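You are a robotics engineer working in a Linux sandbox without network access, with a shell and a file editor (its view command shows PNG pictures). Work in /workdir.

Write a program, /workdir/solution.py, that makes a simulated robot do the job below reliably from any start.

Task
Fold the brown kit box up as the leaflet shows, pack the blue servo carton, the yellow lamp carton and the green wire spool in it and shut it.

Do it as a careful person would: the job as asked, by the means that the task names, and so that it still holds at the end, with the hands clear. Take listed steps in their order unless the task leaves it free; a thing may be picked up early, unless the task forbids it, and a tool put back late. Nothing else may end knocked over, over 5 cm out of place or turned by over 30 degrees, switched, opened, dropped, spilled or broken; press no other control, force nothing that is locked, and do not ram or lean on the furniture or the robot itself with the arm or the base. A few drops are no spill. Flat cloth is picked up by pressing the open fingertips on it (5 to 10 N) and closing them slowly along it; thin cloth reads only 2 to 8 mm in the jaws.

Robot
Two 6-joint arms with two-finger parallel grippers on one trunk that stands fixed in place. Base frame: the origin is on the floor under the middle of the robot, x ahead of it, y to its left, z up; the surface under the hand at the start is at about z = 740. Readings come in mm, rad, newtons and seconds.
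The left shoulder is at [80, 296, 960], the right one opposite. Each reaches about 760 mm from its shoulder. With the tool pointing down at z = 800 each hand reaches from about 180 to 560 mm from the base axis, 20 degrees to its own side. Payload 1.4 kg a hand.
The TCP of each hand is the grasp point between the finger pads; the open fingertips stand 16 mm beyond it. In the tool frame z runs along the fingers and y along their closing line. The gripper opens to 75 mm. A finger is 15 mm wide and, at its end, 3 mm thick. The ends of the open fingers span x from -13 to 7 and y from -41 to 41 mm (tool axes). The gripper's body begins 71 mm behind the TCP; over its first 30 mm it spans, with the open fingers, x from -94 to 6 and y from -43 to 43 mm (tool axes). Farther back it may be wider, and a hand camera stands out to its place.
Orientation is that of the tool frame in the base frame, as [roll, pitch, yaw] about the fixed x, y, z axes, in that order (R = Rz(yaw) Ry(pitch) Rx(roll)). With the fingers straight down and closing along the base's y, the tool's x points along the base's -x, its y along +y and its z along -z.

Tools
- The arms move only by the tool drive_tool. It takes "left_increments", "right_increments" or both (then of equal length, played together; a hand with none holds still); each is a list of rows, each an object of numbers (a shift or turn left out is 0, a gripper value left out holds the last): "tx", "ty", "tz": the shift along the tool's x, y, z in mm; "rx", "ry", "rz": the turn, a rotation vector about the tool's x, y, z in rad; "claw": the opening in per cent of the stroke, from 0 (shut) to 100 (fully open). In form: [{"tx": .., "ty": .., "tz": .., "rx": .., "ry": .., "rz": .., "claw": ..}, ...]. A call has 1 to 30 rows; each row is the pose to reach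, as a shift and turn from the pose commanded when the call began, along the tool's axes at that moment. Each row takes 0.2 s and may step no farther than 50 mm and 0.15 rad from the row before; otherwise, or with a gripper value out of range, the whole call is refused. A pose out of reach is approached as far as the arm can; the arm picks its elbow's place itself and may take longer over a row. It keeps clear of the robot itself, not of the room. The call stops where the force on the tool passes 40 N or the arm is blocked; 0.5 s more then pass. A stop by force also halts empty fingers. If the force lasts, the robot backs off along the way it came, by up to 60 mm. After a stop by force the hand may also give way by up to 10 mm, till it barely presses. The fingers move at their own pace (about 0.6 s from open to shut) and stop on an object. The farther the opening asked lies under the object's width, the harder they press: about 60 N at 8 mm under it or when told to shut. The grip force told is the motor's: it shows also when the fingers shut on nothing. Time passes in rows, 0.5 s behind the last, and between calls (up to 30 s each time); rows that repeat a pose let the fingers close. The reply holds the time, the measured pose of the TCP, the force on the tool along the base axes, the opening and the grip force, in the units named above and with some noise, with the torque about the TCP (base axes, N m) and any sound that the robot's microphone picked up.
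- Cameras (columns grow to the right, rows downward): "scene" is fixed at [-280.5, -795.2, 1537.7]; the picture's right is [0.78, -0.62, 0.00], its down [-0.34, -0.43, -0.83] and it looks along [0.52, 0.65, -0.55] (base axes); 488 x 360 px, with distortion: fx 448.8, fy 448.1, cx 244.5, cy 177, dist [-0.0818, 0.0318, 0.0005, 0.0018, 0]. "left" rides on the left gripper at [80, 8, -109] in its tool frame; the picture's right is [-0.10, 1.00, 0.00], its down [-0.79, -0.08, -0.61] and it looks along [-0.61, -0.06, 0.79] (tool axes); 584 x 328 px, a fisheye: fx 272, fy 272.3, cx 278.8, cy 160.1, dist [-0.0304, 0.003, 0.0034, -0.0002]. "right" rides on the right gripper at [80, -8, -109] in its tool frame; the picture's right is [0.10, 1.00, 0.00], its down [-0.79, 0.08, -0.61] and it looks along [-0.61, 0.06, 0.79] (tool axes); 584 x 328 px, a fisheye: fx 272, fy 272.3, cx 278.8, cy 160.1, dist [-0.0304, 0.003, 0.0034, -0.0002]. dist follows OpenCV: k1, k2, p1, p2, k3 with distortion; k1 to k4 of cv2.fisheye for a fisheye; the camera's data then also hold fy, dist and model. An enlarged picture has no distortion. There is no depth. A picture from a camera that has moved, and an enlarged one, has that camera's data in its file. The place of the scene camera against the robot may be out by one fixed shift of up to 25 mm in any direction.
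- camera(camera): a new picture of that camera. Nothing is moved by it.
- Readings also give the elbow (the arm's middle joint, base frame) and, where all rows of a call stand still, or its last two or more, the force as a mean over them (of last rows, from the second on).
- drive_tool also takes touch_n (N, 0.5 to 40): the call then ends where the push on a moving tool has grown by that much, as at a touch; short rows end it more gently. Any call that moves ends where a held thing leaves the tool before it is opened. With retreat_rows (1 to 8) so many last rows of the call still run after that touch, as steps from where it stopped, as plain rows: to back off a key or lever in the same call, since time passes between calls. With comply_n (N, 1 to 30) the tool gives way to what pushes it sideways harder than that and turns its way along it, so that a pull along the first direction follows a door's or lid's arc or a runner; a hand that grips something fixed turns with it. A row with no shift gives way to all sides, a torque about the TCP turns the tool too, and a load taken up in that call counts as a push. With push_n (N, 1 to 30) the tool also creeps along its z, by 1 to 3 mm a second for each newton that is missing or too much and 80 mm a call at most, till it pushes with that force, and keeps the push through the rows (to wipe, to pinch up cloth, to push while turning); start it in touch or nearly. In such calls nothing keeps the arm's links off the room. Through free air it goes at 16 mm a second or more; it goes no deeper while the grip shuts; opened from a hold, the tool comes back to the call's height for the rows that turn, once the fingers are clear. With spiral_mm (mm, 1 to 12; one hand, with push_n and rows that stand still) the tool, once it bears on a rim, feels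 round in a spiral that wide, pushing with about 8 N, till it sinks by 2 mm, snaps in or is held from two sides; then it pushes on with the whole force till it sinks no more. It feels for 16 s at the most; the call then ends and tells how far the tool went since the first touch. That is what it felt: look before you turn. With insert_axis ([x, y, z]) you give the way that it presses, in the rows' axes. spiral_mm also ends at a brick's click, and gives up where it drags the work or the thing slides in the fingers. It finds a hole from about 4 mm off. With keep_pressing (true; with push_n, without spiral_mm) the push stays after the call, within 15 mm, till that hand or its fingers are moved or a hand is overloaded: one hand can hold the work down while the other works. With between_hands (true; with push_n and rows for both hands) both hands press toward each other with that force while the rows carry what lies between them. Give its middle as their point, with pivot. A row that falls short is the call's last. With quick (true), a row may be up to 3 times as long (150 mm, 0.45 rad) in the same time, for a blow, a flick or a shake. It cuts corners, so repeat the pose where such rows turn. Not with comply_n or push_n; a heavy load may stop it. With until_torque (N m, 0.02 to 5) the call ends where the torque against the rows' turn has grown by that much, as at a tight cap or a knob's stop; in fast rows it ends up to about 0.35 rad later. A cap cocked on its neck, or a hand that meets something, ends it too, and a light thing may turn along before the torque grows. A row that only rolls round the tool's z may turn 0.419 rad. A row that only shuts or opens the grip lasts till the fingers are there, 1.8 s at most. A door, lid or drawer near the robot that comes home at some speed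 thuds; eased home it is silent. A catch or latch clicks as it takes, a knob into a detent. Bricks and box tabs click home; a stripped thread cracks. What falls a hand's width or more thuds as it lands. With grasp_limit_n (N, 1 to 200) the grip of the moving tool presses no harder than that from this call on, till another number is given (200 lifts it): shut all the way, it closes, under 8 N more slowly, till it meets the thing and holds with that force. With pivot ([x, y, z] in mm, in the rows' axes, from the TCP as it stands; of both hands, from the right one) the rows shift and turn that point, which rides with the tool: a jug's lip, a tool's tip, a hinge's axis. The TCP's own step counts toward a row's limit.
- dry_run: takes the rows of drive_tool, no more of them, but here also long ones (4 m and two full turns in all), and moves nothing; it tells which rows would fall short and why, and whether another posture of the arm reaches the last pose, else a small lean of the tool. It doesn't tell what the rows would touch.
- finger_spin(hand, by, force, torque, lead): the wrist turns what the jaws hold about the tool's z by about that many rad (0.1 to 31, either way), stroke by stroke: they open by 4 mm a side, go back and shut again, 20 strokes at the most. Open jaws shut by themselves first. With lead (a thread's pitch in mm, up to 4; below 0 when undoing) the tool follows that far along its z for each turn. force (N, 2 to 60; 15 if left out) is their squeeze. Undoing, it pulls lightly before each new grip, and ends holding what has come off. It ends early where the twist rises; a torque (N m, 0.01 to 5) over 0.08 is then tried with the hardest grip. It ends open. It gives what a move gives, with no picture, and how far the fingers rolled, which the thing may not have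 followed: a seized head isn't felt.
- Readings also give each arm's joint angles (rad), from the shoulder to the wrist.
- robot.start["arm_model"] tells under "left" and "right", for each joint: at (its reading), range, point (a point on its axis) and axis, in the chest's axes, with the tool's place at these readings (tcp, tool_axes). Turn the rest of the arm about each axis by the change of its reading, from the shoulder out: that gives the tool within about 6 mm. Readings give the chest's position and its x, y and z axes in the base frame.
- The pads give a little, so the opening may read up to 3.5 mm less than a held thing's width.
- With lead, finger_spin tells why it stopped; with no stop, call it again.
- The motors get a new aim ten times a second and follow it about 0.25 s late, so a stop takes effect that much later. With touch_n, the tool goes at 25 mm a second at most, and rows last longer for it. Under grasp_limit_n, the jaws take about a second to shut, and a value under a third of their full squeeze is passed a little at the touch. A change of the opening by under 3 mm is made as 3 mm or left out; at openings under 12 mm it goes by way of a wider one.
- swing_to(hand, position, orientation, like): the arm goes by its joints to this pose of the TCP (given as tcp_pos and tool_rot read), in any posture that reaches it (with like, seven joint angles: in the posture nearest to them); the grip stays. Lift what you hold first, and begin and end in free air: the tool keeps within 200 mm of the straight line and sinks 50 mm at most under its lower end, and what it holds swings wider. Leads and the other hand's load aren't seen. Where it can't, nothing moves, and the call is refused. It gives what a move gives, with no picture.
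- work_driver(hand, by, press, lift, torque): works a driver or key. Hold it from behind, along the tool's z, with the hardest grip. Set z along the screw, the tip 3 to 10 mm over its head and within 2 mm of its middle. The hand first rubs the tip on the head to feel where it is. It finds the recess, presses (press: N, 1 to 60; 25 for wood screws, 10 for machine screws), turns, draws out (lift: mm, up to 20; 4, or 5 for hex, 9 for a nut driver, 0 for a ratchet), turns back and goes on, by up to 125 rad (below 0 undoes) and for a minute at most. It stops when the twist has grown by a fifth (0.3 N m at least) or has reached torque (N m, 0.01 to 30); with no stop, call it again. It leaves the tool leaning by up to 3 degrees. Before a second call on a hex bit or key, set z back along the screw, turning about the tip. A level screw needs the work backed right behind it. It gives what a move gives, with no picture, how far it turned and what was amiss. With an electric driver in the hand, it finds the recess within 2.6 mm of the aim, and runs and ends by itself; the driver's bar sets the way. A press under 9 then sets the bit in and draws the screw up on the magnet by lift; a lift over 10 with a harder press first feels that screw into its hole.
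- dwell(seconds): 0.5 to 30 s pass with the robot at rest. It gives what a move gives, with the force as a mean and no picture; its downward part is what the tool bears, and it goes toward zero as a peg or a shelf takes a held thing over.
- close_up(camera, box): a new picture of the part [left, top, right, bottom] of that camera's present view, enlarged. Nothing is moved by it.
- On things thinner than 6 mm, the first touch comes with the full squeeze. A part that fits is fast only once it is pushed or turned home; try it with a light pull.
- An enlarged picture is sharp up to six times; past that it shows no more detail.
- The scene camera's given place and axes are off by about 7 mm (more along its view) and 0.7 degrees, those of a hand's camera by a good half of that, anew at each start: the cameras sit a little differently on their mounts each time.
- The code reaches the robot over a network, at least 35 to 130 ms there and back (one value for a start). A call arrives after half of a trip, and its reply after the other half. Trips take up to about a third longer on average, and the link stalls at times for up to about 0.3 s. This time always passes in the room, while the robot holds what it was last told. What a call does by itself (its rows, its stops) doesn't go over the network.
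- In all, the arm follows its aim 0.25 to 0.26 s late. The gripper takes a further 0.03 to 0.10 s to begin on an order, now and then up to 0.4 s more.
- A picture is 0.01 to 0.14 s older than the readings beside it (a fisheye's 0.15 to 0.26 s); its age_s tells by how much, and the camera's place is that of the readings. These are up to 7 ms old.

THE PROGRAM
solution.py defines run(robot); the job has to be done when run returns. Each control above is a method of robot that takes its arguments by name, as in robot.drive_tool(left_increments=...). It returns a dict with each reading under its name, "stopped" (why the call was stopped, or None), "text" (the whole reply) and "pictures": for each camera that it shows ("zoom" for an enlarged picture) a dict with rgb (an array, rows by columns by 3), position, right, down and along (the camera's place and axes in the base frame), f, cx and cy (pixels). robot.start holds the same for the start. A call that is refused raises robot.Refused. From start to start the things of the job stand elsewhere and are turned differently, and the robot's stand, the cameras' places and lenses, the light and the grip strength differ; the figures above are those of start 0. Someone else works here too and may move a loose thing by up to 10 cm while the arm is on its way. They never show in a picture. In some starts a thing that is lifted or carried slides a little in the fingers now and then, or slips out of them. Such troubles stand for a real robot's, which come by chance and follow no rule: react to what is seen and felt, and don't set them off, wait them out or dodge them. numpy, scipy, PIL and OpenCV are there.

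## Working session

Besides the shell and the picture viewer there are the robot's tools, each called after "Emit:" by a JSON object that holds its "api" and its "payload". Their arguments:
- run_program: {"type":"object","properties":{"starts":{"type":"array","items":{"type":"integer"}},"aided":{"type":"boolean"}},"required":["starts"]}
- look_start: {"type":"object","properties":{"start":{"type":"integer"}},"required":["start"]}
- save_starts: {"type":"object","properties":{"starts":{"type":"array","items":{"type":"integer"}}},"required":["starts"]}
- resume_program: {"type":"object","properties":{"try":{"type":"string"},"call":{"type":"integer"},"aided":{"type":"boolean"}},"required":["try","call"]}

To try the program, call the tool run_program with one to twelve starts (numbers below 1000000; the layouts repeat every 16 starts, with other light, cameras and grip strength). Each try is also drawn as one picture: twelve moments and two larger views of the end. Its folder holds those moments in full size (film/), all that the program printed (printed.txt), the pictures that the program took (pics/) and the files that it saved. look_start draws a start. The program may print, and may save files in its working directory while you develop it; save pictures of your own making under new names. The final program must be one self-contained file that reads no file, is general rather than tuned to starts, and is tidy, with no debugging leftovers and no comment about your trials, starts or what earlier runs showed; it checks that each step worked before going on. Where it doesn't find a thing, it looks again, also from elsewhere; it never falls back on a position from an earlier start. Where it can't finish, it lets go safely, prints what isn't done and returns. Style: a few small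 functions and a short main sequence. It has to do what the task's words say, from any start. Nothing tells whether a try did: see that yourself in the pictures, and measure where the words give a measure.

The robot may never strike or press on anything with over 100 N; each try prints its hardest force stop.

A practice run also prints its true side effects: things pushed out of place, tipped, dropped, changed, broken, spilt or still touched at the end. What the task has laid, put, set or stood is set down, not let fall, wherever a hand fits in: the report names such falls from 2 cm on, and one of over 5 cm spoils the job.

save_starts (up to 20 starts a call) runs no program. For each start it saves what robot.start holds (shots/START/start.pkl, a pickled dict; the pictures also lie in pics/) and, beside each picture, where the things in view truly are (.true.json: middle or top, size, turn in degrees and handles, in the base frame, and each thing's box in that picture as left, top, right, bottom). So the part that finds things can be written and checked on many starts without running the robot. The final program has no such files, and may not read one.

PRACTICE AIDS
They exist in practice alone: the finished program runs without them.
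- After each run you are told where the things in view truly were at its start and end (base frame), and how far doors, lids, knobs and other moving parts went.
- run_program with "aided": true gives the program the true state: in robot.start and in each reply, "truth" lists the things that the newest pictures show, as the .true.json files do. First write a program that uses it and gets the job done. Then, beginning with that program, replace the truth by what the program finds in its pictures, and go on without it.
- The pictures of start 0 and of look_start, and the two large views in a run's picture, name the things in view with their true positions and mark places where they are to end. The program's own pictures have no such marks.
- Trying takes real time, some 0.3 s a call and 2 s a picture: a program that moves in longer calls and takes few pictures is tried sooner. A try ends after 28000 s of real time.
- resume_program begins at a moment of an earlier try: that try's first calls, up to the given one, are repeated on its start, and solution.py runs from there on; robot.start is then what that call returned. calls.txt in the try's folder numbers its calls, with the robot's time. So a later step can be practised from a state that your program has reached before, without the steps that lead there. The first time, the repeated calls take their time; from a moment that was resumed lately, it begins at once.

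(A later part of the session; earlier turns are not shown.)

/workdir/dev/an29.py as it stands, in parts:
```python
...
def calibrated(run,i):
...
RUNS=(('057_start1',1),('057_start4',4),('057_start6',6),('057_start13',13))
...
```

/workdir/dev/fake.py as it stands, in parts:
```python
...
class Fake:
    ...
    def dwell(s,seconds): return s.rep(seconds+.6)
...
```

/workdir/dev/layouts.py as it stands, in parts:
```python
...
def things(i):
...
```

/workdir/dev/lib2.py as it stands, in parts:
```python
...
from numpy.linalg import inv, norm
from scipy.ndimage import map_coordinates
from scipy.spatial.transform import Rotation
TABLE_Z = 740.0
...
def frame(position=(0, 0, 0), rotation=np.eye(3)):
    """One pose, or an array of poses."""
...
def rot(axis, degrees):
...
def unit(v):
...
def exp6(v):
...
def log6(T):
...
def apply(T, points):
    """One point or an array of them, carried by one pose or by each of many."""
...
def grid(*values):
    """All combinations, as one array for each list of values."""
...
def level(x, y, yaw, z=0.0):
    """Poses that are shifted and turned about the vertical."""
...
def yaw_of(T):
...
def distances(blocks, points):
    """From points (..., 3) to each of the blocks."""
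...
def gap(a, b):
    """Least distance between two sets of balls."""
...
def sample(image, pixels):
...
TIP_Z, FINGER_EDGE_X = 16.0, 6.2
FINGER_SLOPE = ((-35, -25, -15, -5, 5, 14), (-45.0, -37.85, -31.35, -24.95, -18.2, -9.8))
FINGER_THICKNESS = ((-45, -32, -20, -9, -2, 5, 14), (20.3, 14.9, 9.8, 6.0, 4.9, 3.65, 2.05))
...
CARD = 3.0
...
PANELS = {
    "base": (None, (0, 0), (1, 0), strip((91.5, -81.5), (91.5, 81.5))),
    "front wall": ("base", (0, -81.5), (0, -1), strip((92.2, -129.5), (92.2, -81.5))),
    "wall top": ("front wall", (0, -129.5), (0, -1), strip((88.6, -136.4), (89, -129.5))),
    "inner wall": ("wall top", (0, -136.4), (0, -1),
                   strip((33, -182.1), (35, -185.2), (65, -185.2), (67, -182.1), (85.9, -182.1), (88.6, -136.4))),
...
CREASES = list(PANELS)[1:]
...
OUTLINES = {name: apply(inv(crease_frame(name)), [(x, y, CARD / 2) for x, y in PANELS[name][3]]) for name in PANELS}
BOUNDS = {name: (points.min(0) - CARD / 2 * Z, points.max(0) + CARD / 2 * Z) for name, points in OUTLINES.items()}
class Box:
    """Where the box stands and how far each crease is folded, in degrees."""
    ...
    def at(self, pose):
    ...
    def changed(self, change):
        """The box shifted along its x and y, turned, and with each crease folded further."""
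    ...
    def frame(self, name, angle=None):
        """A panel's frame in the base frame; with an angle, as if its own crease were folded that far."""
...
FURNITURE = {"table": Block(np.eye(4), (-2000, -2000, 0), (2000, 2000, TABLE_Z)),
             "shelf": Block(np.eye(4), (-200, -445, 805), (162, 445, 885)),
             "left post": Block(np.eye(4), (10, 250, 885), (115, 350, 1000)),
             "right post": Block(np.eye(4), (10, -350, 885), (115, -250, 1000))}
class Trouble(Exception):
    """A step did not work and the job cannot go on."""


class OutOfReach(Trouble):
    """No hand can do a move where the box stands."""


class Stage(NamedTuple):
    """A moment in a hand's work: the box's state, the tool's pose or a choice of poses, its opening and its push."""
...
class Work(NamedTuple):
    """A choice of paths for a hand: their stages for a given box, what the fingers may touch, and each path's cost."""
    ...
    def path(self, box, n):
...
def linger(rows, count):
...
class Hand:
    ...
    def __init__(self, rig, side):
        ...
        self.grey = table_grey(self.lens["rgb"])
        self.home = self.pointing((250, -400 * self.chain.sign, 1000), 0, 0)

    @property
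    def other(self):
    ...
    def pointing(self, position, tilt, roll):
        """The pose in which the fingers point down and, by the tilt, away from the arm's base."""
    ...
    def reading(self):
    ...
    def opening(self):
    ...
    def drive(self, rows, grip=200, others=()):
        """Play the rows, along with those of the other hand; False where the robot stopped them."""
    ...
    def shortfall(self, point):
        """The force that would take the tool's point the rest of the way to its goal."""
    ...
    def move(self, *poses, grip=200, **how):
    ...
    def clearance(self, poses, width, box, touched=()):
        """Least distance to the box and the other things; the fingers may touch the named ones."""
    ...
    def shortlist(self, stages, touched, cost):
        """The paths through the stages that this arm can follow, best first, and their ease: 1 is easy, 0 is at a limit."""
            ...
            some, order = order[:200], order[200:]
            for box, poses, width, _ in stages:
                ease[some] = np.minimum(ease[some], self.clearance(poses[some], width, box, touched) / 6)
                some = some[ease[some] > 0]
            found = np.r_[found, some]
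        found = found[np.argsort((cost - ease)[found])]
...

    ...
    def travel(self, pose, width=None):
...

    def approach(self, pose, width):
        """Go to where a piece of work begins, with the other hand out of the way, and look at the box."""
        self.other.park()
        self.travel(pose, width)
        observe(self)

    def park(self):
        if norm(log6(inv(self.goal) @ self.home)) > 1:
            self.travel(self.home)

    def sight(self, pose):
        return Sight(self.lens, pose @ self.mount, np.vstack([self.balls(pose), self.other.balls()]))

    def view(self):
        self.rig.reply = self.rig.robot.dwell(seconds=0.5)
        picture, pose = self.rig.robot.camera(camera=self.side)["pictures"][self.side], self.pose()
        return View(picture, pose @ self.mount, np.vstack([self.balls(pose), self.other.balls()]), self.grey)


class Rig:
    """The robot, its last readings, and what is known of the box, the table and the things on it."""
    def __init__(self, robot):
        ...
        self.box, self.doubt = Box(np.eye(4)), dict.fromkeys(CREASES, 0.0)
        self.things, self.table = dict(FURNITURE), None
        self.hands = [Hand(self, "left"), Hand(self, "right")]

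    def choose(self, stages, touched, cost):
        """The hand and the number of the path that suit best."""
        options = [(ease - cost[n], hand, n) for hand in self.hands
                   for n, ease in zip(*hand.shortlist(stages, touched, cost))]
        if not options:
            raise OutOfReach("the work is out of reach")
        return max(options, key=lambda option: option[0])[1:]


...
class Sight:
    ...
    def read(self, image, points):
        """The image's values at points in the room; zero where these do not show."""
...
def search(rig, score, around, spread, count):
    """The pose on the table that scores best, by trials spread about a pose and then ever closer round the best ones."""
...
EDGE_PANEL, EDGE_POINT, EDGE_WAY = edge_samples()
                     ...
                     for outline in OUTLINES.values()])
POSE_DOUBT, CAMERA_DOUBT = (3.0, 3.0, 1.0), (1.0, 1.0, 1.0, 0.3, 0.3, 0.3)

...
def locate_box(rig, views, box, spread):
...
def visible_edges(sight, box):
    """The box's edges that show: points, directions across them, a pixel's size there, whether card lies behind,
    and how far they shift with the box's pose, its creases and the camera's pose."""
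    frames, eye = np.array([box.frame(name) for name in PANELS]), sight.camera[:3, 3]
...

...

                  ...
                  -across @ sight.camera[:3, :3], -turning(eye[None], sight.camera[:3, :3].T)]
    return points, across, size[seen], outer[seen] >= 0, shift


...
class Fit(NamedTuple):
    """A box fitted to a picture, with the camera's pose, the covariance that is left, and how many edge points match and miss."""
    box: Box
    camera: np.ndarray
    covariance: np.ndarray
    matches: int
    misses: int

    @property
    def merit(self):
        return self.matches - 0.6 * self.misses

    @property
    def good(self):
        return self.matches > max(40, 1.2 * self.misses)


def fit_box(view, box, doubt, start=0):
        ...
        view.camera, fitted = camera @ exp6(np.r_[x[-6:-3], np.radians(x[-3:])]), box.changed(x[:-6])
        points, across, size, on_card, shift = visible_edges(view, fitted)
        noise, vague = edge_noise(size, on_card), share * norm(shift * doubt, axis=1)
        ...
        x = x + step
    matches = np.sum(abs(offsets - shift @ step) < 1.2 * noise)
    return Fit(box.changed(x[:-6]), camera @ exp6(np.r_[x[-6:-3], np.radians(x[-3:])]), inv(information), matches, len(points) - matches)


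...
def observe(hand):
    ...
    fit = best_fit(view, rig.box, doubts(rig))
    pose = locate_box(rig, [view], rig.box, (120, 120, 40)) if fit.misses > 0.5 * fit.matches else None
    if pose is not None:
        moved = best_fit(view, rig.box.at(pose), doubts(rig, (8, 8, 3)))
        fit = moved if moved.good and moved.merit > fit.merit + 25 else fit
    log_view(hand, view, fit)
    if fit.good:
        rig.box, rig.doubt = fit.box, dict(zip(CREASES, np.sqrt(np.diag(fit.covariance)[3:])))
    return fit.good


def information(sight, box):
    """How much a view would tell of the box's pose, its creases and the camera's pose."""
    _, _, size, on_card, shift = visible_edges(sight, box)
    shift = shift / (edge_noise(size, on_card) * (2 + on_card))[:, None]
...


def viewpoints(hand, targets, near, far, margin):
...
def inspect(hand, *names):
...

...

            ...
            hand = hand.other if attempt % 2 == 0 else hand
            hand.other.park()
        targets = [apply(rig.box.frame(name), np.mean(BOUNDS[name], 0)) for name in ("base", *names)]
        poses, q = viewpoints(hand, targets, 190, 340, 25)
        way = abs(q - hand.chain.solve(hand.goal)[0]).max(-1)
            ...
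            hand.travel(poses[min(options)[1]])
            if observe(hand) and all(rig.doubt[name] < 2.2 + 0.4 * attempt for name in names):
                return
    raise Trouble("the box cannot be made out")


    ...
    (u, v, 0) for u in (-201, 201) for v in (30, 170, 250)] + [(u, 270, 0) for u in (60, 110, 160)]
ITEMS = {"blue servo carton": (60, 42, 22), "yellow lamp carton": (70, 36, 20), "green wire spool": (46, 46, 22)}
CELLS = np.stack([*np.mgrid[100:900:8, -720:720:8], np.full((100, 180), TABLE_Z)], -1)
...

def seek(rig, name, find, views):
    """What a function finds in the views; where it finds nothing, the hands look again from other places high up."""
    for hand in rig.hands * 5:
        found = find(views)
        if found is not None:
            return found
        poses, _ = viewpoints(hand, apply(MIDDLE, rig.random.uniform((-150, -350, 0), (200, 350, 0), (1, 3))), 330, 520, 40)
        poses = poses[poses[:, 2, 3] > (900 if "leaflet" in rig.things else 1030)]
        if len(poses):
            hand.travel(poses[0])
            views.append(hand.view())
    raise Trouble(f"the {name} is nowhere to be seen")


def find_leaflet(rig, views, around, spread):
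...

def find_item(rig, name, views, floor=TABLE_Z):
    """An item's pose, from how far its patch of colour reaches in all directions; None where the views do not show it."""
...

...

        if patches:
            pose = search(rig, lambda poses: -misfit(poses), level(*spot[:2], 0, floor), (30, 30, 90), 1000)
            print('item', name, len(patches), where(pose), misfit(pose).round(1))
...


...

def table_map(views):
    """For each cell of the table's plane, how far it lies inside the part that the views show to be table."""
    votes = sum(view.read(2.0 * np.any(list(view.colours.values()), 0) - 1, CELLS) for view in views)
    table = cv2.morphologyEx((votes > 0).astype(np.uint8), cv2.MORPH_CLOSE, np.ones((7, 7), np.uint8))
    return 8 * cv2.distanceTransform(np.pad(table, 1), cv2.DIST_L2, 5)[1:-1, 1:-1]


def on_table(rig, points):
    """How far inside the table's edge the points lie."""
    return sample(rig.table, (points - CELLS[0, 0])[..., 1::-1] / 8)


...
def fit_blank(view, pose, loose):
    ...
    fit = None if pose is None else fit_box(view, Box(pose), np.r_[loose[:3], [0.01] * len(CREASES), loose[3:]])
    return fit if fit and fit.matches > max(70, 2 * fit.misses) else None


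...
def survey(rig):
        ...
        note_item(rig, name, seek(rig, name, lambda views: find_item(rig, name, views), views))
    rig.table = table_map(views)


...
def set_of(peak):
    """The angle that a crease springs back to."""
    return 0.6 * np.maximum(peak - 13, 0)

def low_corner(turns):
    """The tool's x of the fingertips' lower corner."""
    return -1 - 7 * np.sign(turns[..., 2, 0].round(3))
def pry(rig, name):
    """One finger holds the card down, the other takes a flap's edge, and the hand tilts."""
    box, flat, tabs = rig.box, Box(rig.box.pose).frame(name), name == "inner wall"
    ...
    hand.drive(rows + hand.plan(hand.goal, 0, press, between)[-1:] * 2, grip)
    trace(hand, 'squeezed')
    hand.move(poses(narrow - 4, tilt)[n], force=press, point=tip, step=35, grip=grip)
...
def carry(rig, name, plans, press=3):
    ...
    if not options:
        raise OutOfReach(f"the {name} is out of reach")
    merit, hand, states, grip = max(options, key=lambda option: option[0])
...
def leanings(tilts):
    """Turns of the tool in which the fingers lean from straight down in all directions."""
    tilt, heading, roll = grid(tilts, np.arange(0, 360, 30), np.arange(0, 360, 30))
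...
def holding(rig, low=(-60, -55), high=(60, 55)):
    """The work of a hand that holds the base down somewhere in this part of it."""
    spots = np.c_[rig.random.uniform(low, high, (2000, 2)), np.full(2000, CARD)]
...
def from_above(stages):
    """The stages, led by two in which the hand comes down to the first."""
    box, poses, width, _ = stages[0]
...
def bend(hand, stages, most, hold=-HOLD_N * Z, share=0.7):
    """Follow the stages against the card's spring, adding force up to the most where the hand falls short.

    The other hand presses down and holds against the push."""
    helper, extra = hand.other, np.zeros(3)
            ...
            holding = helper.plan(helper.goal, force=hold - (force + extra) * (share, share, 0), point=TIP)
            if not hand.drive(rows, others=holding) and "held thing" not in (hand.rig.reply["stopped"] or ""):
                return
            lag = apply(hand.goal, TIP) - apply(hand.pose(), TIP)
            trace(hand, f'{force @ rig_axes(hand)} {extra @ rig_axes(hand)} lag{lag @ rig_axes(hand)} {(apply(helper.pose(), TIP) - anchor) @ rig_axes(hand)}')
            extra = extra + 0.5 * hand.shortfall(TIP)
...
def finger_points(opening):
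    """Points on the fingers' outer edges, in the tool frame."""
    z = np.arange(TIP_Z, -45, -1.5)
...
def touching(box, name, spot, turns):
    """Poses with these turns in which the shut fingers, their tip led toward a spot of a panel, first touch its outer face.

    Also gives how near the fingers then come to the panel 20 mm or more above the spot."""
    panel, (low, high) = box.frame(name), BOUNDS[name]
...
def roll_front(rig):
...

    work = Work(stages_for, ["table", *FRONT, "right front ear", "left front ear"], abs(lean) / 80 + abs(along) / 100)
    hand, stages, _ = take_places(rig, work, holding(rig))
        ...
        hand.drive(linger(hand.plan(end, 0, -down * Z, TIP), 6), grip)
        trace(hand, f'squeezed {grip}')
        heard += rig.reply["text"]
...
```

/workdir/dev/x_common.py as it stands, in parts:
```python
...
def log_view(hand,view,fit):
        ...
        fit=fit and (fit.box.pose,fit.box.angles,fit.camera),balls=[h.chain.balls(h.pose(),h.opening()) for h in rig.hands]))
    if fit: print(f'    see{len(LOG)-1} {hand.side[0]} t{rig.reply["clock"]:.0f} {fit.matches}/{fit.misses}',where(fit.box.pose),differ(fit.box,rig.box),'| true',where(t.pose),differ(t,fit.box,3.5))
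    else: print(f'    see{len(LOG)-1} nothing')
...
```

View /workdir/v/a.png

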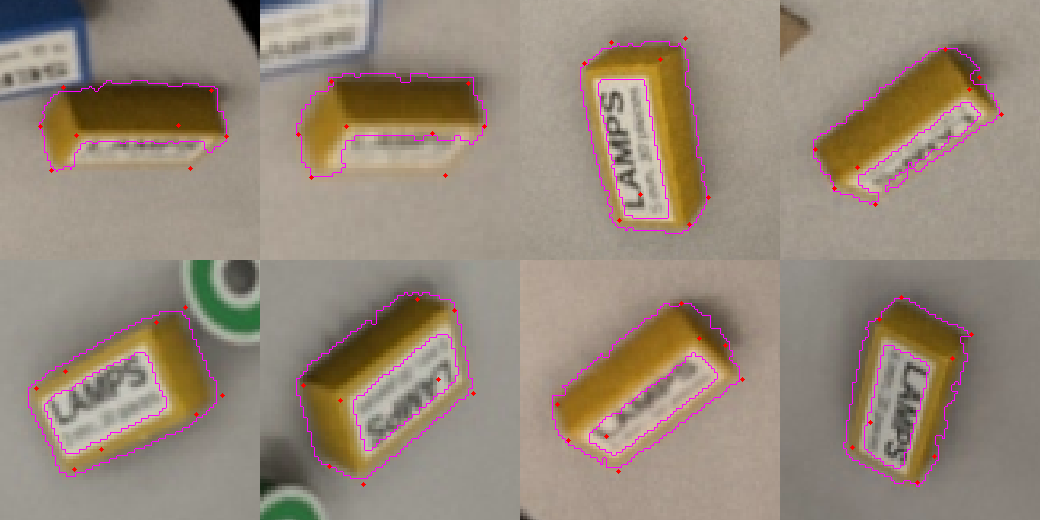

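View /workdir/v/b.png

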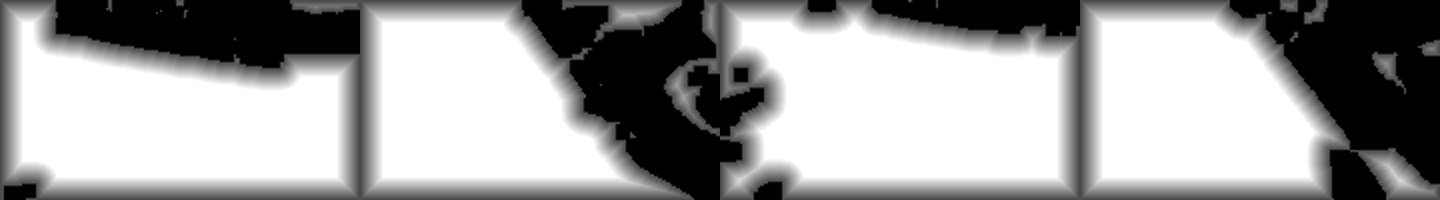

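```bash
cd /workdir/runs; tail -48 055_start2/printed.txt | cut -c1-200; ls 055_start2; grep -h -E "^(pry|carry)" 033_start2/printed.txt 05[0-2]_start2/printed.txt | cut -c1-170 | head -40; cd ../dev; grep -n "carry(" old_p6*.py x1*.py | head
```

```text
team 0.79
hold left [ -0.8 -77.7  51.4] [-0.26, 0.48, -0.84]
work right [[1.0, -0.0, 0.0], [-0.0, -0.85, -0.53], [1.0, 162.09, 62.09]]
   [0. 0. 0.] [0. 0. 0.] lag[-0.5  0.2  0.3] [ 0.4 -0.  -0.2] w10  
   [-0.  -1.5 -0.2] [-0.   0.1  0.1] lag[-2.8  1.3 -1. ] [ 0.9  1.6 -0.1] w20  bw67 l26
   [-0.  -2.7 -2.2] [-0.3  0.2 -0. ] lag[-1.6  1.6  1.2] [ 0.8  2.6 -0.4] w36  bw90 l36
   [-0.  -3.  -3.3] [-0.3  0.8  0.4] lag[-1.4  1.  -0.2] [ 0.8  2.6 -0.3] w39  bw90 l41
   [-0.  -3.1 -3.9] [-0.4  1.   0.4] lag[-1.4  1.3 -0.1] [ 0.6  2.6 -0.3] w39  bw90 l46
   [-0.  -2.6 -4.9] [-0.5  1.3  0.6] lag[-1.2 -0.3 -2. ] [ 0.7  2.5 -0.5] w39  bw90 l50
MARK lowered 1281.3
   off [1.4 0.  2.1] w46  bw90 l51
   [0. 0. 0.] [0. 0. 0.] lag[0.1 0.5 0.6] [ 0.3 -1.3 -1.5] w46  bw91 l55
   [ 0.  0. -1.] [0.  0.  0.1] lag[-0.2  0.2  0.2] [-1.  1. -5.] w43  bw90 l61
   [ 0.   1.9 -1.9] [0.  0.  0.1] lag[-3.5 -0.1  4. ] [-1.  -0.7 -6.4] w40  bw90 l66 lf74
   [ 0.   4.1 -2.8] [-0.  -0.2  0.7] lag[-3.8 -2.4  3.9] [ 0.5 -3.8 -6. ] w34  bw90 l69 lf89
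   [ 0.   6.3 -3.4] [-0.  -0.7  1.5] lag[-2.3 -5.4  0.3] [ 0.5 -5.7 -5.7] w30  bw90 l70 lf102
   [ 0.   6.5 -2.9] [ 0.1 -1.7  2. ] lag[-2.3 -7.5 -4.3] [ 0.5 -5.6 -6.1] w30  bw90 l73 lf101 rlw88
   [ 0.   6.5 -2.9] [-0.  -2.5  1.9] lag[-2.5 -6.  -3.3] [ 0.3 -4.9 -7.5] w30  bw89 l75 lf95 rlw88
   [ 0.   6.4 -2.3] [-0.2 -3.2  1.8] lag[-1.7 -5.7 -4.8] [ 0.2 -3.7 -8.4] w30  bw88 l79 lf93 rlw88
   [ 0.  0. -3.] [-0.3 -3.7  1.5] lag[-3.6 24.7  9.9] [ -0.6   5.4 -13.2] w40  bw87 l88 lf90 rbe89 rlw88 llw88
   [ 0.  0. -3.] [-0.3 -1.7  1.8] lag[-6.3 26.1 11.7] [  0.6   4.8 -13.1] w40  bw87 l88 lf90 rbe89 rlw88 llw88
   [ 0.  0. -5.] [-0.4  0.4  2.2] lag[-4.7 18.2  9.5] [  1.3   4.1 -12.9] w46  bw87 l91 lf88 rbe89 rlw88 llw88
   [ 0.  0. -5.] [-0.2  1.5  3.3] lag[-5.6 -0.7  9. ] [  3.3  -0.2 -12.1] w46  bw87 l94 lf86 rbe90 rlw88 llw88
   [  0.   0. -10.] [-0.1  0.9  3.9] lag[-6.3 -4.7  8.1] [  3.4   1.7 -15.5] w46  bw88 l94 lf85 rbe90 rlw88 llw88
   pressed w46  bw88 l95 lf85 rbe90 rlw88 llw88
   rear off w46  bw88 l95 lf85 rbe90 rlw88 llw88
{'fw': 89, 'wt': 88, 'iw': 91, 'bw': 88, 'l': 95, 'lf': 85, 'rs': 90, 'rfe': 90, 'rbe': 90, 'rlw': 88, 'ls': 89, 'lfe': 90, 'lbe': 90, 'llw': 88}
{'fw': 89, 'wt': 88, 'iw': 91, 'bw': 88, 'l': 95, 'lf': 85, 'rs': 90, 'rfe': 90, 'rbe': 90, 'rlw': 88, 'ls': 89, 'lfe': 90, 'lbe': 90, 'llw': 88}
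MARK end 1322.7
calls.txt
end.pkl
film
film.png
log.pkl
lowered.pkl
pics
printed.txt
solution.py
trace.pkl
pry right side right along -40 lean 0 side -1 tilt 28 -> {'rs': 7}
pry right side right along -60 lean 0 side -1 tilt 28 -> {'rs': 19}
pry right side right along -20 lean 0 side -1 tilt 28 -> {'rs': 28}
pry left side right along 0 lean 0 side -1 tilt 42 -> {'rs': 77, 'ls': 7}
pry left side right along 0 lean 0 side -1 tilt 42 -> {'rs': 77, 'ls': 16}
pry left side right along 0 lean 0 side -1 tilt 42 -> {'rs': 77, 'ls': 26}
pry left side right along 0 lean 0 side 1 tilt 42 -> {'rs': 76, 'ls': 36}
pry lid flap right along 0.0 lean 0 side 1 tilt 42 -> {'fw': 89, 'wt': 88, 'iw': 91, 'lf': 7, 'rs': 89, 'rfe': 90, 'rbe': 83, 'ls': 89, 'lfe': 90, 'lbe': 84}
pry lid flap right along 0.0 lean 0 side 1 tilt 42 -> {'fw': 89, 'wt': 88, 'iw': 91, 'lf': 11, 'rs': 89, 'rfe': 90, 'rbe': 83, 'ls': 89, 'lfe': 90, 'lbe': 84}
pry lid flap right along 0.0 lean 0 side 1 tilt 42 -> {'fw': 89, 'wt': 88, 'iw': 91, 'lf': 36, 'rs': 89, 'rfe': 90, 'rbe': 83, 'ls': 89, 'lfe': 90, 'lbe': 84}
carry right side right 0.88 [12.5 23.5  0. ] [-1.  -0.2  0. ] [89, 89, 89, 89, 89]
pry lid flap right along 0.0 lean 0 side 1 tilt 42 -> {'fw': 89, 'wt': 88, 'iw': 91, 'lf': 6, 'rs': 89, 'rfe': 90, 'rbe': 100, 'ls': 89, 'lfe': 90, 'lbe': 90}
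pry lid flap right along 0.0 lean 0 side 1 tilt 42 -> {'fw': 89, 'wt': 88, 'iw': 91, 'lf': 33, 'rs': 89, 'rfe': 90, 'rbe': 100, 'ls': 89, 'lfe': 90, 'lbe': 90}
old_p6_048.py:65:def carry(rig, name, plans, press=3):
old_p6_048.py:105:    carry(rig, name, plans)
old_p6_055.py:65:def carry(rig, name, plans, press=3):
old_p6_055.py:105:    carry(rig, name, plans)
```

```bash
cd /workdir/dev; cp p4_hand.py old_p4_058.py; cp p6_fold.py old_p6_058.py; cp p7_lid.py old_p7_058.py; cp p5_see.py old_see_058.py; cp p5_survey.py old_survey_058.py; rm -f p3_tmp.py
python - <<'EOF'
def sub(f,*pairs):
    s=open(f).read()
    for a,b in pairs:
        assert a in s,(f,a)
        s=s.replace(a,b)
    open(f,'w').write(s)
sub('p4_hand.py',
('''    """A step did not work and the job cannot go on."""


class OutOfReach(Trouble):
    """No hand can do a move where the box stands."""
''','''    """A move did not work, or cannot be done as things stand."""
'''),
('''        self.home = self.pointing((250, -400 * self.chain.sign, 1000), 0, 0)
''',''),
('''            for box, poses, width, _ in stages:
                ease[some] = np.minimum(ease[some], self.clearance(poses[some], width, box, touched) / 6)
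                some = some[ease[some] > 0]
''','''            for box, poses, width, force in stages:
                ease[some] = np.minimum(ease[some], self.clearance(poses[some], width, box, touched) / 6)
                some = some[(ease[some] > 0) & ((force[2] > -8) | (self.rig.inland(poses[some, :3, 3]) > 45))]
'''),
('''    def approach(self, pose, width):
        """Go to where a piece of work begins, with the other hand out of the way, and look at the box."""
        self.other.park()
        self.travel(pose, width)
        observe(self)

    def park(self):
        if norm(log6(inv(self.goal) @ self.home)) > 1:
            self.travel(self.home)
''','''    def park(self):
        homes = self.pointing(np.array([(250, 400, 1000), (250, 320, 1010), (270, 240, 1020)]) * (1, -self.chain.sign, 1), 0, 0)
        home = homes[self.clearance(homes, 75, self.rig.box).clip(max=35).argmax()]
        if norm(log6(inv(self.goal) @ home)) > 1:
            self.travel(home)

    def let_go(self):
        """If the hand is at something, open it a little and draw it back along its fingers."""
        self.command, self.load, self.unsure = self.reading(), np.zeros(6), True
        self.goal, self.width = self.pose(), self.opening()
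        if self.clearance(self.goal, self.width, self.rig.box) < 8:
            self.drive(linger(self.plan(self.goal, min(self.width + 20, 75)), 2))
            self.move(frame(20 * Z) @ self.goal @ frame(-45 * Z))
'''),
('''        self.things, self.table = dict(FURNITURE), None
''','''        self.things, self.edge = dict(FURNITURE), np.eye(4)
'''),
('''    def choose(self, stages, touched, cost):
        """The hand and the number of the path that suit best."""
        options = [(ease - cost[n], hand, n) for hand in self.hands
                   for n, ease in zip(*hand.shortlist(stages, touched, cost))]
        if not options:
            raise OutOfReach("the work is out of reach")
        return max(options, key=lambda option: option[0])[1:]
''','''    def inland(self, points):
        """How far beyond the table's near edge the points lie."""
        return apply(inv(self.edge), points)[..., 0]
'''))
sub('p5_survey.py',
('''def table_map(views):
    """For each cell of the table's plane, how far it lies inside the part that the views show to be table."""
    votes = sum(view.read(2.0 * np.any(list(view.colours.values()), 0) - 1, CELLS) for view in views)
    table = cv2.morphologyEx((votes > 0).astype(np.uint8), cv2.MORPH_CLOSE, np.ones((7, 7), np.uint8))
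    return 8 * cv2.distanceTransform(np.pad(table, 1), cv2.DIST_L2, 5)[1:-1, 1:-1]


def on_table(rig, points):
    """How far inside the table's edge the points lie."""
    return sample(rig.table, (points - CELLS[0, 0])[..., 1::-1] / 8)
''','''def table_edge(rig, views):
    """A frame on the table's near edge, with x across the table, from where the views show the dark floor."""
    cells = CELLS[::2, 30:-30:2].reshape(-1, 3)
    votes = np.sign(sum(view.read(2.0 * np.any(list(view.colours.values()), 0) - 1, cells) for view in views))
    return search(rig, lambda poses: (apply(inv(poses), cells)[..., 0] > 0) @ votes, level(250, 0, 0, TABLE_Z), (350, 0, 80), 600)
'''),
('rig.table = table_map(views)','rig.edge = table_edge(rig, views)'),
('''def seek(rig, name, find, views):
    """What a function finds in the views; where it finds nothing, the hands look again from other places high up."""
    for hand in rig.hands * 5:
        found = find(views)
        if found is not None:
            return found
        poses, _ = viewpoints(hand, apply(MIDDLE, rig.random.uniform((-150, -350, 0), (200, 350, 0), (1, 3))), 330, 520, 40)
        poses = poses[poses[:, 2, 3] > (900 if "leaflet" in rig.things else 1030)]
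        if len(poses):
            hand.travel(poses[0])
''','''def seek(rig, name, find, views):
    """What a function finds in the views; where it finds nothing, the hands look where it last was, then all over the table."""
    for attempt, hand in enumerate(rig.hands * 7):
        found = find(views)
        if found is not None:
            return found
        if name in rig.things and attempt < 4:
            poses, _ = viewpoints(hand, rig.things[name].pose[None, :3, 3], 230, 380, 30)
        else:
            poses, _ = viewpoints(hand, apply(MIDDLE, rig.random.uniform((-150, -350, 0), (200, 350, 0), (1, 3))), 330, 520, 40)
        poses = poses[(poses[:, 2, 3] > 1030) | ("leaflet" in rig.things)]
        if len(poses):
            hand.travel(poses[(poses @ hand.mount)[:20, 2, 2].argmin()], 75)
'''),
('def find_item(rig, name, views, floor=TABLE_Z):','def find_item(rig, name, views):'),
('level(*spot[:2], 0, floor)','level(*spot[:2], 0, TABLE_Z + CARD / 2)'),
)
sub('p5_see.py',
('''    """The box's edges that show: points, directions across them, a pixel's size there, whether card lies behind,
    and how far they shift with the box's pose, its creases and the camera's pose."""''',
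'''    """The box's edges that show: their panels, points, directions across them, a pixel's size there, whether card
    lies behind, and how far they shift with the box's pose, its creases and the camera's pose."""'''),
('return points, across, size[seen], outer[seen] >= 0, shift','return EDGE_PANEL[seen], points, across, size[seen], outer[seen] >= 0, shift'),
('''    """A box fitted to a picture, with the camera's pose, the covariance that is left, and how many edge points match and miss."""
    box: Box
    camera: np.ndarray
    covariance: np.ndarray
    matches: int
    misses: int

    @property
    def merit(self):
        return self.matches - 0.6 * self.misses

    @property
    def good(self):
        return self.matches > max(40, 1.2 * self.misses)
''','''    """A box fitted to a picture, with the camera's pose, the covariance that is left, and each panel's edge points that match and miss."""
    box: Box
    camera: np.ndarray
    covariance: np.ndarray
    matches: np.ndarray
    misses: np.ndarray

    @property
    def merit(self):
        return sum(self.matches - 0.6 * self.misses)

    def beats(self, count, ratio):
        return sum(self.matches) > max(count, ratio * sum(self.misses))
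'''),
('        points, across, size, on_card, shift = visible_edges(view, fitted)','        panels, points, across, size, on_card, shift = visible_edges(view, fitted)'),
('''    matches = np.sum(abs(offsets - shift @ step) < 1.2 * noise)
    return Fit(box.changed(x[:-6]), camera @ exp6(np.r_[x[-6:-3], np.radians(x[-3:])]), inv(information), matches, len(points) - matches)
''','''    matched = abs(offsets - shift @ step) < 1.2 * noise
    return Fit(box.changed(x[:-6]), camera @ exp6(np.r_[x[-6:-3], np.radians(x[-3:])]), inv(information),
               *(np.bincount(panels[some], minlength=len(PANELS)) for some in (matched, ~matched)))
'''),
('''    pose = locate_box(rig, [view], rig.box, (120, 120, 40)) if fit.misses > 0.5 * fit.matches else None
''','''    pose = None if fit.beats(40, 2) else locate_box(rig, [view], rig.box, (120, 120, 40))
'''),
('fit = moved if moved.good and','fit = moved if moved.beats(40, 1.5) and'),
('''    if fit.good:
        rig.box, rig.doubt = fit.box, dict(zip(CREASES, np.sqrt(np.diag(fit.covariance)[3:])))
    return fit.good
''','''    if not fit.beats(40, 1.2):
        return False
    amiss = (fit.misses > 1.5 * fit.matches + 4)[1:]
    rig.box, rig.doubt = fit.box, dict(zip(CREASES, np.where(amiss, UNSEEN, np.sqrt(np.diag(fit.covariance)[3:-6]))))
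    return True


def confirm(hand):
    """Look once more before touching the box, which someone may have moved."""
    planned = hand.rig.box.pose
    observe(hand)
    off = log6(inv(planned) @ hand.rig.box.pose)
    if norm(off[:2]) > 15 or abs(off[5]) > 0.09:
        raise Trouble("the box is not where it was")
'''),
('POSE_DOUBT, CAMERA_DOUBT = (3.0, 3.0, 1.0), (1.0, 1.0, 1.0, 0.3, 0.3, 0.3)','POSE_DOUBT, CAMERA_DOUBT, UNSEEN = (3.0, 3.0, 1.0), (1.0, 1.0, 1.0, 0.3, 0.3, 0.3), 15.0'),
('    _, _, size, on_card, shift = visible_edges(sight, box)','    *_, size, on_card, shift = visible_edges(sight, box)'),
('''            hand.other.park()
        targets''','''            hand.other.park()
            rig.doubt.update({name: UNSEEN + 4 * attempt for name in names if rig.doubt[name] > 7})
        targets'''),
('''all(rig.doubt[name] < 2.2 + 0.4 * attempt for name in names):
                return
    raise Trouble("the box cannot be made out")
''','''all(rig.doubt[name] < 3.5 + 0.5 * attempt for name in names):
                return
    raise Trouble("the box cannot be made out")


def review(hand, angles):
    """Note the angles that a move should have left, and look how they are."""
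    rig = hand.rig
    rig.box, rig.doubt = rig.box.folded(angles), {name: UNSEEN if name in angles else max(rig.doubt[name], 3) for name in CREASES}
    inspect(hand, *angles)
'''))
sub('p5_survey.py',('fit.matches > max(70, 2 * fit.misses)','fit.beats(70, 2)'))
sub('x_common.py',("{fit.matches}/{fit.misses}","{sum(fit.matches)}/{sum(fit.misses)}"),("differ(t,fit.box,3.5))","differ(t,fit.box,3.5),'| amiss'*any(bad),*[s for s,b in zip(SHORT,bad) if b])"),("    if fit: print(","    bad=fit and fit.misses>1.5*fit.matches+4\n    if fit: print("))
EOF
cat > p6_fold.py <<'EOF'


# ---------------------------------------------------------------- sharing out the work and placing the box for it

DOWN = rot(Y, 180)
TIP = np.array([-1.0, 0.0, TIP_Z])
HOLD = -17.0 * Z
SIDES = ("right side", "left side")
STATION = (400, -50, 180)


class Plan(NamedTuple):
    """Which hand does a piece of work, by which of its paths, and by which path the other hand holds the box."""
    merit: float = -np.inf
    hand: Hand = None
    path: int = 0
    hold: int = 0


def leanings(tilts):
    """Turns of the tool in which the fingers lean from straight down in all directions."""
    tilt, heading, roll = grid(tilts, np.arange(0, 360, 30), np.arange(0, 360, 30))
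    keep = (tilt > 0) | (heading == 0)
    return (rot(rot(Z, heading) @ X, tilt) @ rot(Z, roll) @ DOWN)[keep]


def holding(rig, low=(-60, -55), high=(60, 55)):
    """The work of a hand that holds the base down somewhere in this part of it."""
    spots = np.c_[rig.random.uniform(low, high, (2000, 2)), np.full(2000, CARD)]
    holds = frame(spots, rig.random.choice(leanings((0, 12, 24, 36)), len(spots))) @ frame(-TIP)

    def stages_for(box):
        return [Stage(box, box.pose @ frame(70 * Z) @ holds), Stage(box, box.pose @ frame(2 * Z) @ holds, 0, HOLD)]

    return Work(stages_for, ["base", "table"], 2 + 2 * holds[:, 2, 2] + rig.random.uniform(0, 0.2, len(spots)))


def pair_up(hand, stages, paths, ease, cost, hold):
    """The best plan in which a hand takes one of these paths while the other holds the box."""
    holds, best = hold.stages_for(stages[0].box), Plan()
    holds[1] = holds[1]._replace(box=stages[-2].box)
    helps, steady = hand.other.shortlist(holds, hold.touched, hold.cost)
    theirs = np.concatenate([hand.other.chain.balls(stage.pose[helps], stage.width) for stage in holds[1::3]], 1)
    for n, own in list(zip(paths, ease))[::1 + len(paths) // 40]:
        if not len(helps) or own - cost[n] < best.merit + 0.15:
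            break
        balls = np.array([hand.chain.balls(stage.pose[n], stage.width) for stage in stages])
        joint = np.minimum(np.minimum(steady, own), (gap(balls[:, None], theirs).min(0) - 20) / 25)
        merit = np.where(joint > 0, joint - hold.cost[helps] - cost[n], -np.inf)
        best = Plan(merit.max(), hand, n, helps[merit.argmax()]) if merit.max() > best.merit else best
    return best


def share_out(rig, stages, work, hold=None):
    """The best plan for a piece of work; its merit is 1 where all is easy."""
    best = Plan()
    for hand in rig.hands:
        paths, ease = hand.shortlist(stages, work.touched, work.cost)
        if len(paths) and ease[0] - work.cost[paths[0]] > best.merit:
            plan = pair_up(hand, stages, paths, ease, work.cost, hold) if hold else Plan(ease[0] - work.cost[paths[0]], hand, paths[0])
            best = plan if plan.merit > best.merit else best
    return best


def place_of(box):
    return np.r_[box.pose[:2, 3], yaw_of(box.pose) % 360]


def room_at(rig, places):
    """How far the box would be from other things and from tipping off the table at these places (x, y, yaw), and how far it would hang over."""
    box, poses = rig.box.at(np.eye(4)), level(*np.moveaxis(places, -1, 0), TABLE_Z)
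    frames = np.array([box.frame(name) for name in PANELS])[EDGE_PANEL[::4]]
    rim = (frames[:, :3, :3] @ EDGE_POINT[::4, :, None])[..., 0] + frames[:, :3, 3]
    points = apply(poses, rim)
    free = distances([block for name, block in rig.things.items() if name != "table" and not packed(rig, name)], points).min((-1, -2))
    return np.minimum(free, rig.inland(poses[..., :3, 3]) - 55), (-rig.inland(points[..., rim[:, 2] < 8, :])).max(-1).clip(0)


def way_to(rig, place):
    """Places by which the box can slide to a place without meeting anything; None if there are none."""
    start = place_of(rig.box)
    least = min(12, room_at(rig, start)[0] - 1)
    for detour in np.linspace(0, 1, 60):
        middle = start + (place - start) * rig.random.uniform(0, 1, 3) + detour * rig.random.normal(0, (60, 60, 10))
        stops = np.array([start, middle, place] if detour else [start, place])
        if room_at(rig, np.linspace(stops[:-1], stops[1:], 12))[0].min() > least:
            return stops[1:]
    return None


def better_way(rig, work, hold, station, merit):
    """The way to a place near the station where a piece of work has more than this merit; None if there is none."""
    offsets = rig.random.normal(0, (45, 70, 20), (600, 3)) * np.linspace(0, 2, 600)[:, None]
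    free, overhang = room_at(rig, station + offsets)
    cost = norm(offsets / (250, 350, 130), axis=1) + overhang / 400 + (50 - free).clip(0) / 120
    stages, best, judged = work.stages_for(rig.box), None, 0
    for n in [n for n in np.argsort(cost) if free[n] > 14][:150]:
        pose = level(*(station + offsets[n]), TABLE_Z)
        moved = [stage._replace(box=stage.box.at(pose), pose=pose @ inv(rig.box.pose) @ stage.pose) for stage in stages]
        plan = share_out(rig, moved, work, hold)
        way = way_to(rig, station + offsets[n]) if plan.merit > merit else None
        if way is not None:
            best, merit = way, plan.merit + 0.05
        judged += best is not None and plan.hand is not None
        if best is not None and merit > 0.7 - 0.1 * judged:
            break
    return best


def arrange(rig, work, hold=None, station=STATION):
    """Plan a piece of work. Where the box stands badly for it, it is slid to a better place first, and items in the way are put aside."""
    loose = sorted((name for name in ITEMS if not packed(rig, name)), key=lambda name: norm(rig.things[name].pose[:2, 3] - station[:2]))
    movable, slid = max(rig.box.angles[name] for name in SIDES) > 22, 0
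    while True:
        plan = share_out(rig, work.stages_for(rig.box), work, hold)
        poor = plan.merit < (0.1 if not slid else -9)
        way = better_way(rig, work, hold, np.array(station), plan.merit + 0.3) if poor and movable and slid < 3 else None
        print('  plan', where(rig.box.pose), round(plan.merit, 2), plan.hand and plan.hand.side, 'way', way if way is None else way.round().tolist())
        if way is not None:
            slid += 1
            for place in way:
                slide(rig, place)
        elif plan.hand:
            return plan
        elif loose:
            put_aside(rig, loose.pop(0), station)
        else:
            raise Trouble("the work is out of reach")


def take_place(rig, work, plan):
    """The hand goes to its first stage and looks; gives its path as the box then stands."""
    first = work.path(rig.box, plan.path)[0]
    plan.hand.travel(first.pose, first.width)
    confirm(plan.hand)
    return work.path(rig.box, plan.path)


def take_places(rig, work, hold, station=STATION):
    """One hand holds the box down and the other goes to its first stage; gives that hand, its path and the rest of the holder's."""
    plan = arrange(rig, work, hold, station)
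    hand, helper = plan.hand, plan.hand.other
    if gap(hand.balls(), helper.balls(np.array([stage.pose for stage in hold.path(rig.box, plan.hold)[:2]]))).min() < 40:
        hand.park()
    above, on, *rest = take_place(rig, hold, Plan(0, helper, plan.hold))
    helper.drive(helper.plan(above.pose) + helper.plan(frame(12 * Z) @ on.pose) + helper.plan(frame(-2 * Z) @ on.pose, step=8)
                 + helper.plan(helper.goal, force=HOLD, point=TIP))
    print('  hold', helper.side, apply(inv(rig.box.pose) @ helper.pose(), (6, 0, TIP_Z)), (inv(rig.box.pose) @ helper.pose())[:3, 2].round(2).tolist())
    first, *stages = take_place(rig, work, plan)
    hand.move(first.pose)
    print('  work', hand.side, (inv(rig.box.pose) @ stages[0].pose)[:3, [0, 2, 3]].T.round(2).tolist())
    return hand, stages, rest


def leave(hand, *poses):
    """Take the working hand away by these poses, then the holding one."""
    helper = hand.other
    hand.drive([row for pose in poses for row in hand.plan(pose)], others=helper.plan(helper.goal, force=HOLD, point=TIP))
    helper.move(helper.goal, frame(70 * Z) @ helper.goal)


# ---------------------------------------------------------------- moves of one hand

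def set_of(peak):
    """The angle that a crease springs back to."""
    return 0.6 * np.maximum(peak - 13, 0)


def low_corner(turns):
    """The tool's x of the fingertips' lower corner."""
    return -1 - 7 * np.sign(turns[..., 2, 0].round(3))


def pry(rig, name):
    """One finger holds the card down, the other takes a flap's edge, and the hand tilts."""
    print('PRY', name)
    tabs = name == "inner wall"
    edge = apply(inv(Box(rig.box.pose).frame(name)) @ rig.box.frame(name), (BOUNDS[name][1][0] - 3 * tabs, 0, -CARD / 2))
    back, press, flat = min(70.5 - edge[0], 32), -19 * Z, edge[2] < 1.5
    wide, narrow = 75, edge[0] + back
    along, lean, side, tilt = grid(np.linspace(-1, 1, 7) * (20 if tabs else 58), np.arange(-36, 37, 6), (1, -1), (42, 35, 28, 21))
    turns = rot(X, lean) @ rot(Z, 90 * side) @ DOWN

    def tips(width):
        return np.c_[low_corner(turns), side * (width / 2 + 1.5), 0 * side + TIP_Z]

    def poses(box, width, slope, height=0):
        inner = frame((-back, 0, CARD / 2 + height) + np.multiply.outer(along, Y), rot(-Y, slope) @ turns)
        return Box(box.pose).frame(name) @ inner @ frame(-tips(width))

    def stages_for(box):
        return [Stage(box, poses(box, wide, -2, max(edge[2], 0) + 45), wide), Stage(box, poses(box, wide, -2), wide, press),
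                Stage(box.folded({name: 60}), poses(box, narrow, tilt), wide)]

    lying = ["table", name, *(panel for panel in PANELS if rig.box.frame(panel)[2, 2] > 0.7)]
    work = Work(stages_for, lying, abs(lean) / 70 + abs(along) / 400 + (42 - tilt) / 50)
    _, hand, n, _ = plan = arrange(rig, work)
    hand.other.park()
    above, on, _ = take_place(rig, work, plan)
    box, grip, tip = rig.box, 12 if flat else 8, tips(narrow)[n]
    between = tip * (1, 0.5 if flat else 0.8, 1)
    print('  along', along[n], 'lean', lean[n], 'side', side[n], 'tilt', tilt[n])
    rows = hand.plan(above.pose) + hand.plan(frame(8 * Z) @ on.pose) + hand.plan(on.pose, step=8)
    rows += hand.plan(on.pose, force=press, point=between) + hand.plan(poses(box, narrow, -2)[n], narrow, press, between)
    if hand.drive(rows + hand.plan(hand.goal, 0, press, between)[-1:] * 2, grip):
        trace(hand, 'squeezed')
        hand.move(poses(box, narrow - 4, tilt)[n], force=press, point=tip, step=35, grip=grip)
        trace(hand, 'tilted')
    rows = hand.plan(hand.goal @ frame((tips(narrow - 4) - tips(wide))[n]), wide, press / 4, tip)
    hand.drive(rows + hand.plan(poses(box, wide, tilt / 2, 25)[n]) + hand.plan(poses(box, wide, -2, 75)[n], step=30))
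    crease = "wall top" if tabs else name
    review(hand, {crease: box.angles[crease] + 9})


def carrying(rig, name, angles, shifts):
    """The work of pinching a side and leading it through these angles, and the box through these shifts (x, y, yaw)."""
    (low, high), random = BOUNDS[name], rig.random
    tips = random.uniform((6, low[1] + 10, 0), (high[0] - 19, high[1] - 10, 0), (1500, 3))
    lean, side = random.uniform(-60, 60, len(tips)), random.choice((90, 270), len(tips))
    grips = frame(tips, rot(Z, lean) @ rot(Y, -90) @ rot(Z, side)) @ frame(-TIP)

    def stages_for(box):
        states = [box.at(level(*(place_of(box) + shift), TABLE_Z)).folded({name: angle}) for angle, shift in zip(angles, shifts)]
        first, last, away = states[0].frame(name), states[-1].frame(name), frame(65 * X)
        opened = first @ frame(apply(inv(first) @ box.frame(name), (high[0] - 12) * X) * Z / 2)
        return [Stage(box, opened @ away @ grips, 50), Stage(box, opened @ grips, 50),
                *(Stage(state, state.frame(name) @ grips, CARD) for state in states),
                Stage(states[-1], last @ grips, 30), Stage(states[-1], last @ away @ grips, 30)]

    return Work(stages_for, [name], abs(lean) / 150 + (tips[:, 0] - 6) / 150 + abs(angles[0] - rig.box.angles[name]) / 100)


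def carry(rig, name, work, plan):
    hand = plan.hand
    hand.other.park()
    above, around, *held, opened, away = take_place(rig, work, plan)
    hand.move(above.pose, around.pose)
    hand.drive(hand.plan(held[0].pose, 20) + hand.plan(held[0].pose, 0)[-1:] * 3)
    trace(hand, f'pinched {name} {apply(inv(held[0].box.frame(name)) @ held[0].pose, TIP)}')
    done = hand.move(*(stage.pose for stage in held), force=-3 * Z)
    trace(hand, 'carried')
    if not done:
        raise Trouble("the box cannot be carried by its side")
    hand.drive(linger(hand.plan(opened.pose, 30), 2) + hand.plan(away.pose))
    rig.box = away.box
    review(hand, {name: away.box.angles[name]})


def slide(rig, place):
    """Take the box by a raised side and slide it to a place, in as many goes as that needs."""
    for _ in range(6):
        way = place - place_of(rig.box)
        if norm(way / (1, 1, 0.5)) < 14:
            return
        for share in np.array([1, 0.5, 0.3]) / np.ceil(abs(way[2]) / 70 + 0.01):
            works = [(name, carrying(rig, name, [angle] * 4 + [max(rest, set_of(angle))], np.outer((0, 1, 2, 3, 3), share * way / 3)))
                     for name, rest in rig.box.angles.items() if name in SIDES and rest > 22 for angle in {rest, max(rest, 45), max(rest, 65)}]
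            plan, name, work = max(((share_out(rig, work.stages_for(rig.box), work), name, work) for name, work in works), key=lambda option: option[0].merit)
            if plan.merit > 0:
                break
        if not plan.hand:
            raise Trouble("the box cannot be slid")
        print('SLIDE', (share * way).round(), name, plan.hand.side, round(plan.merit, 2))
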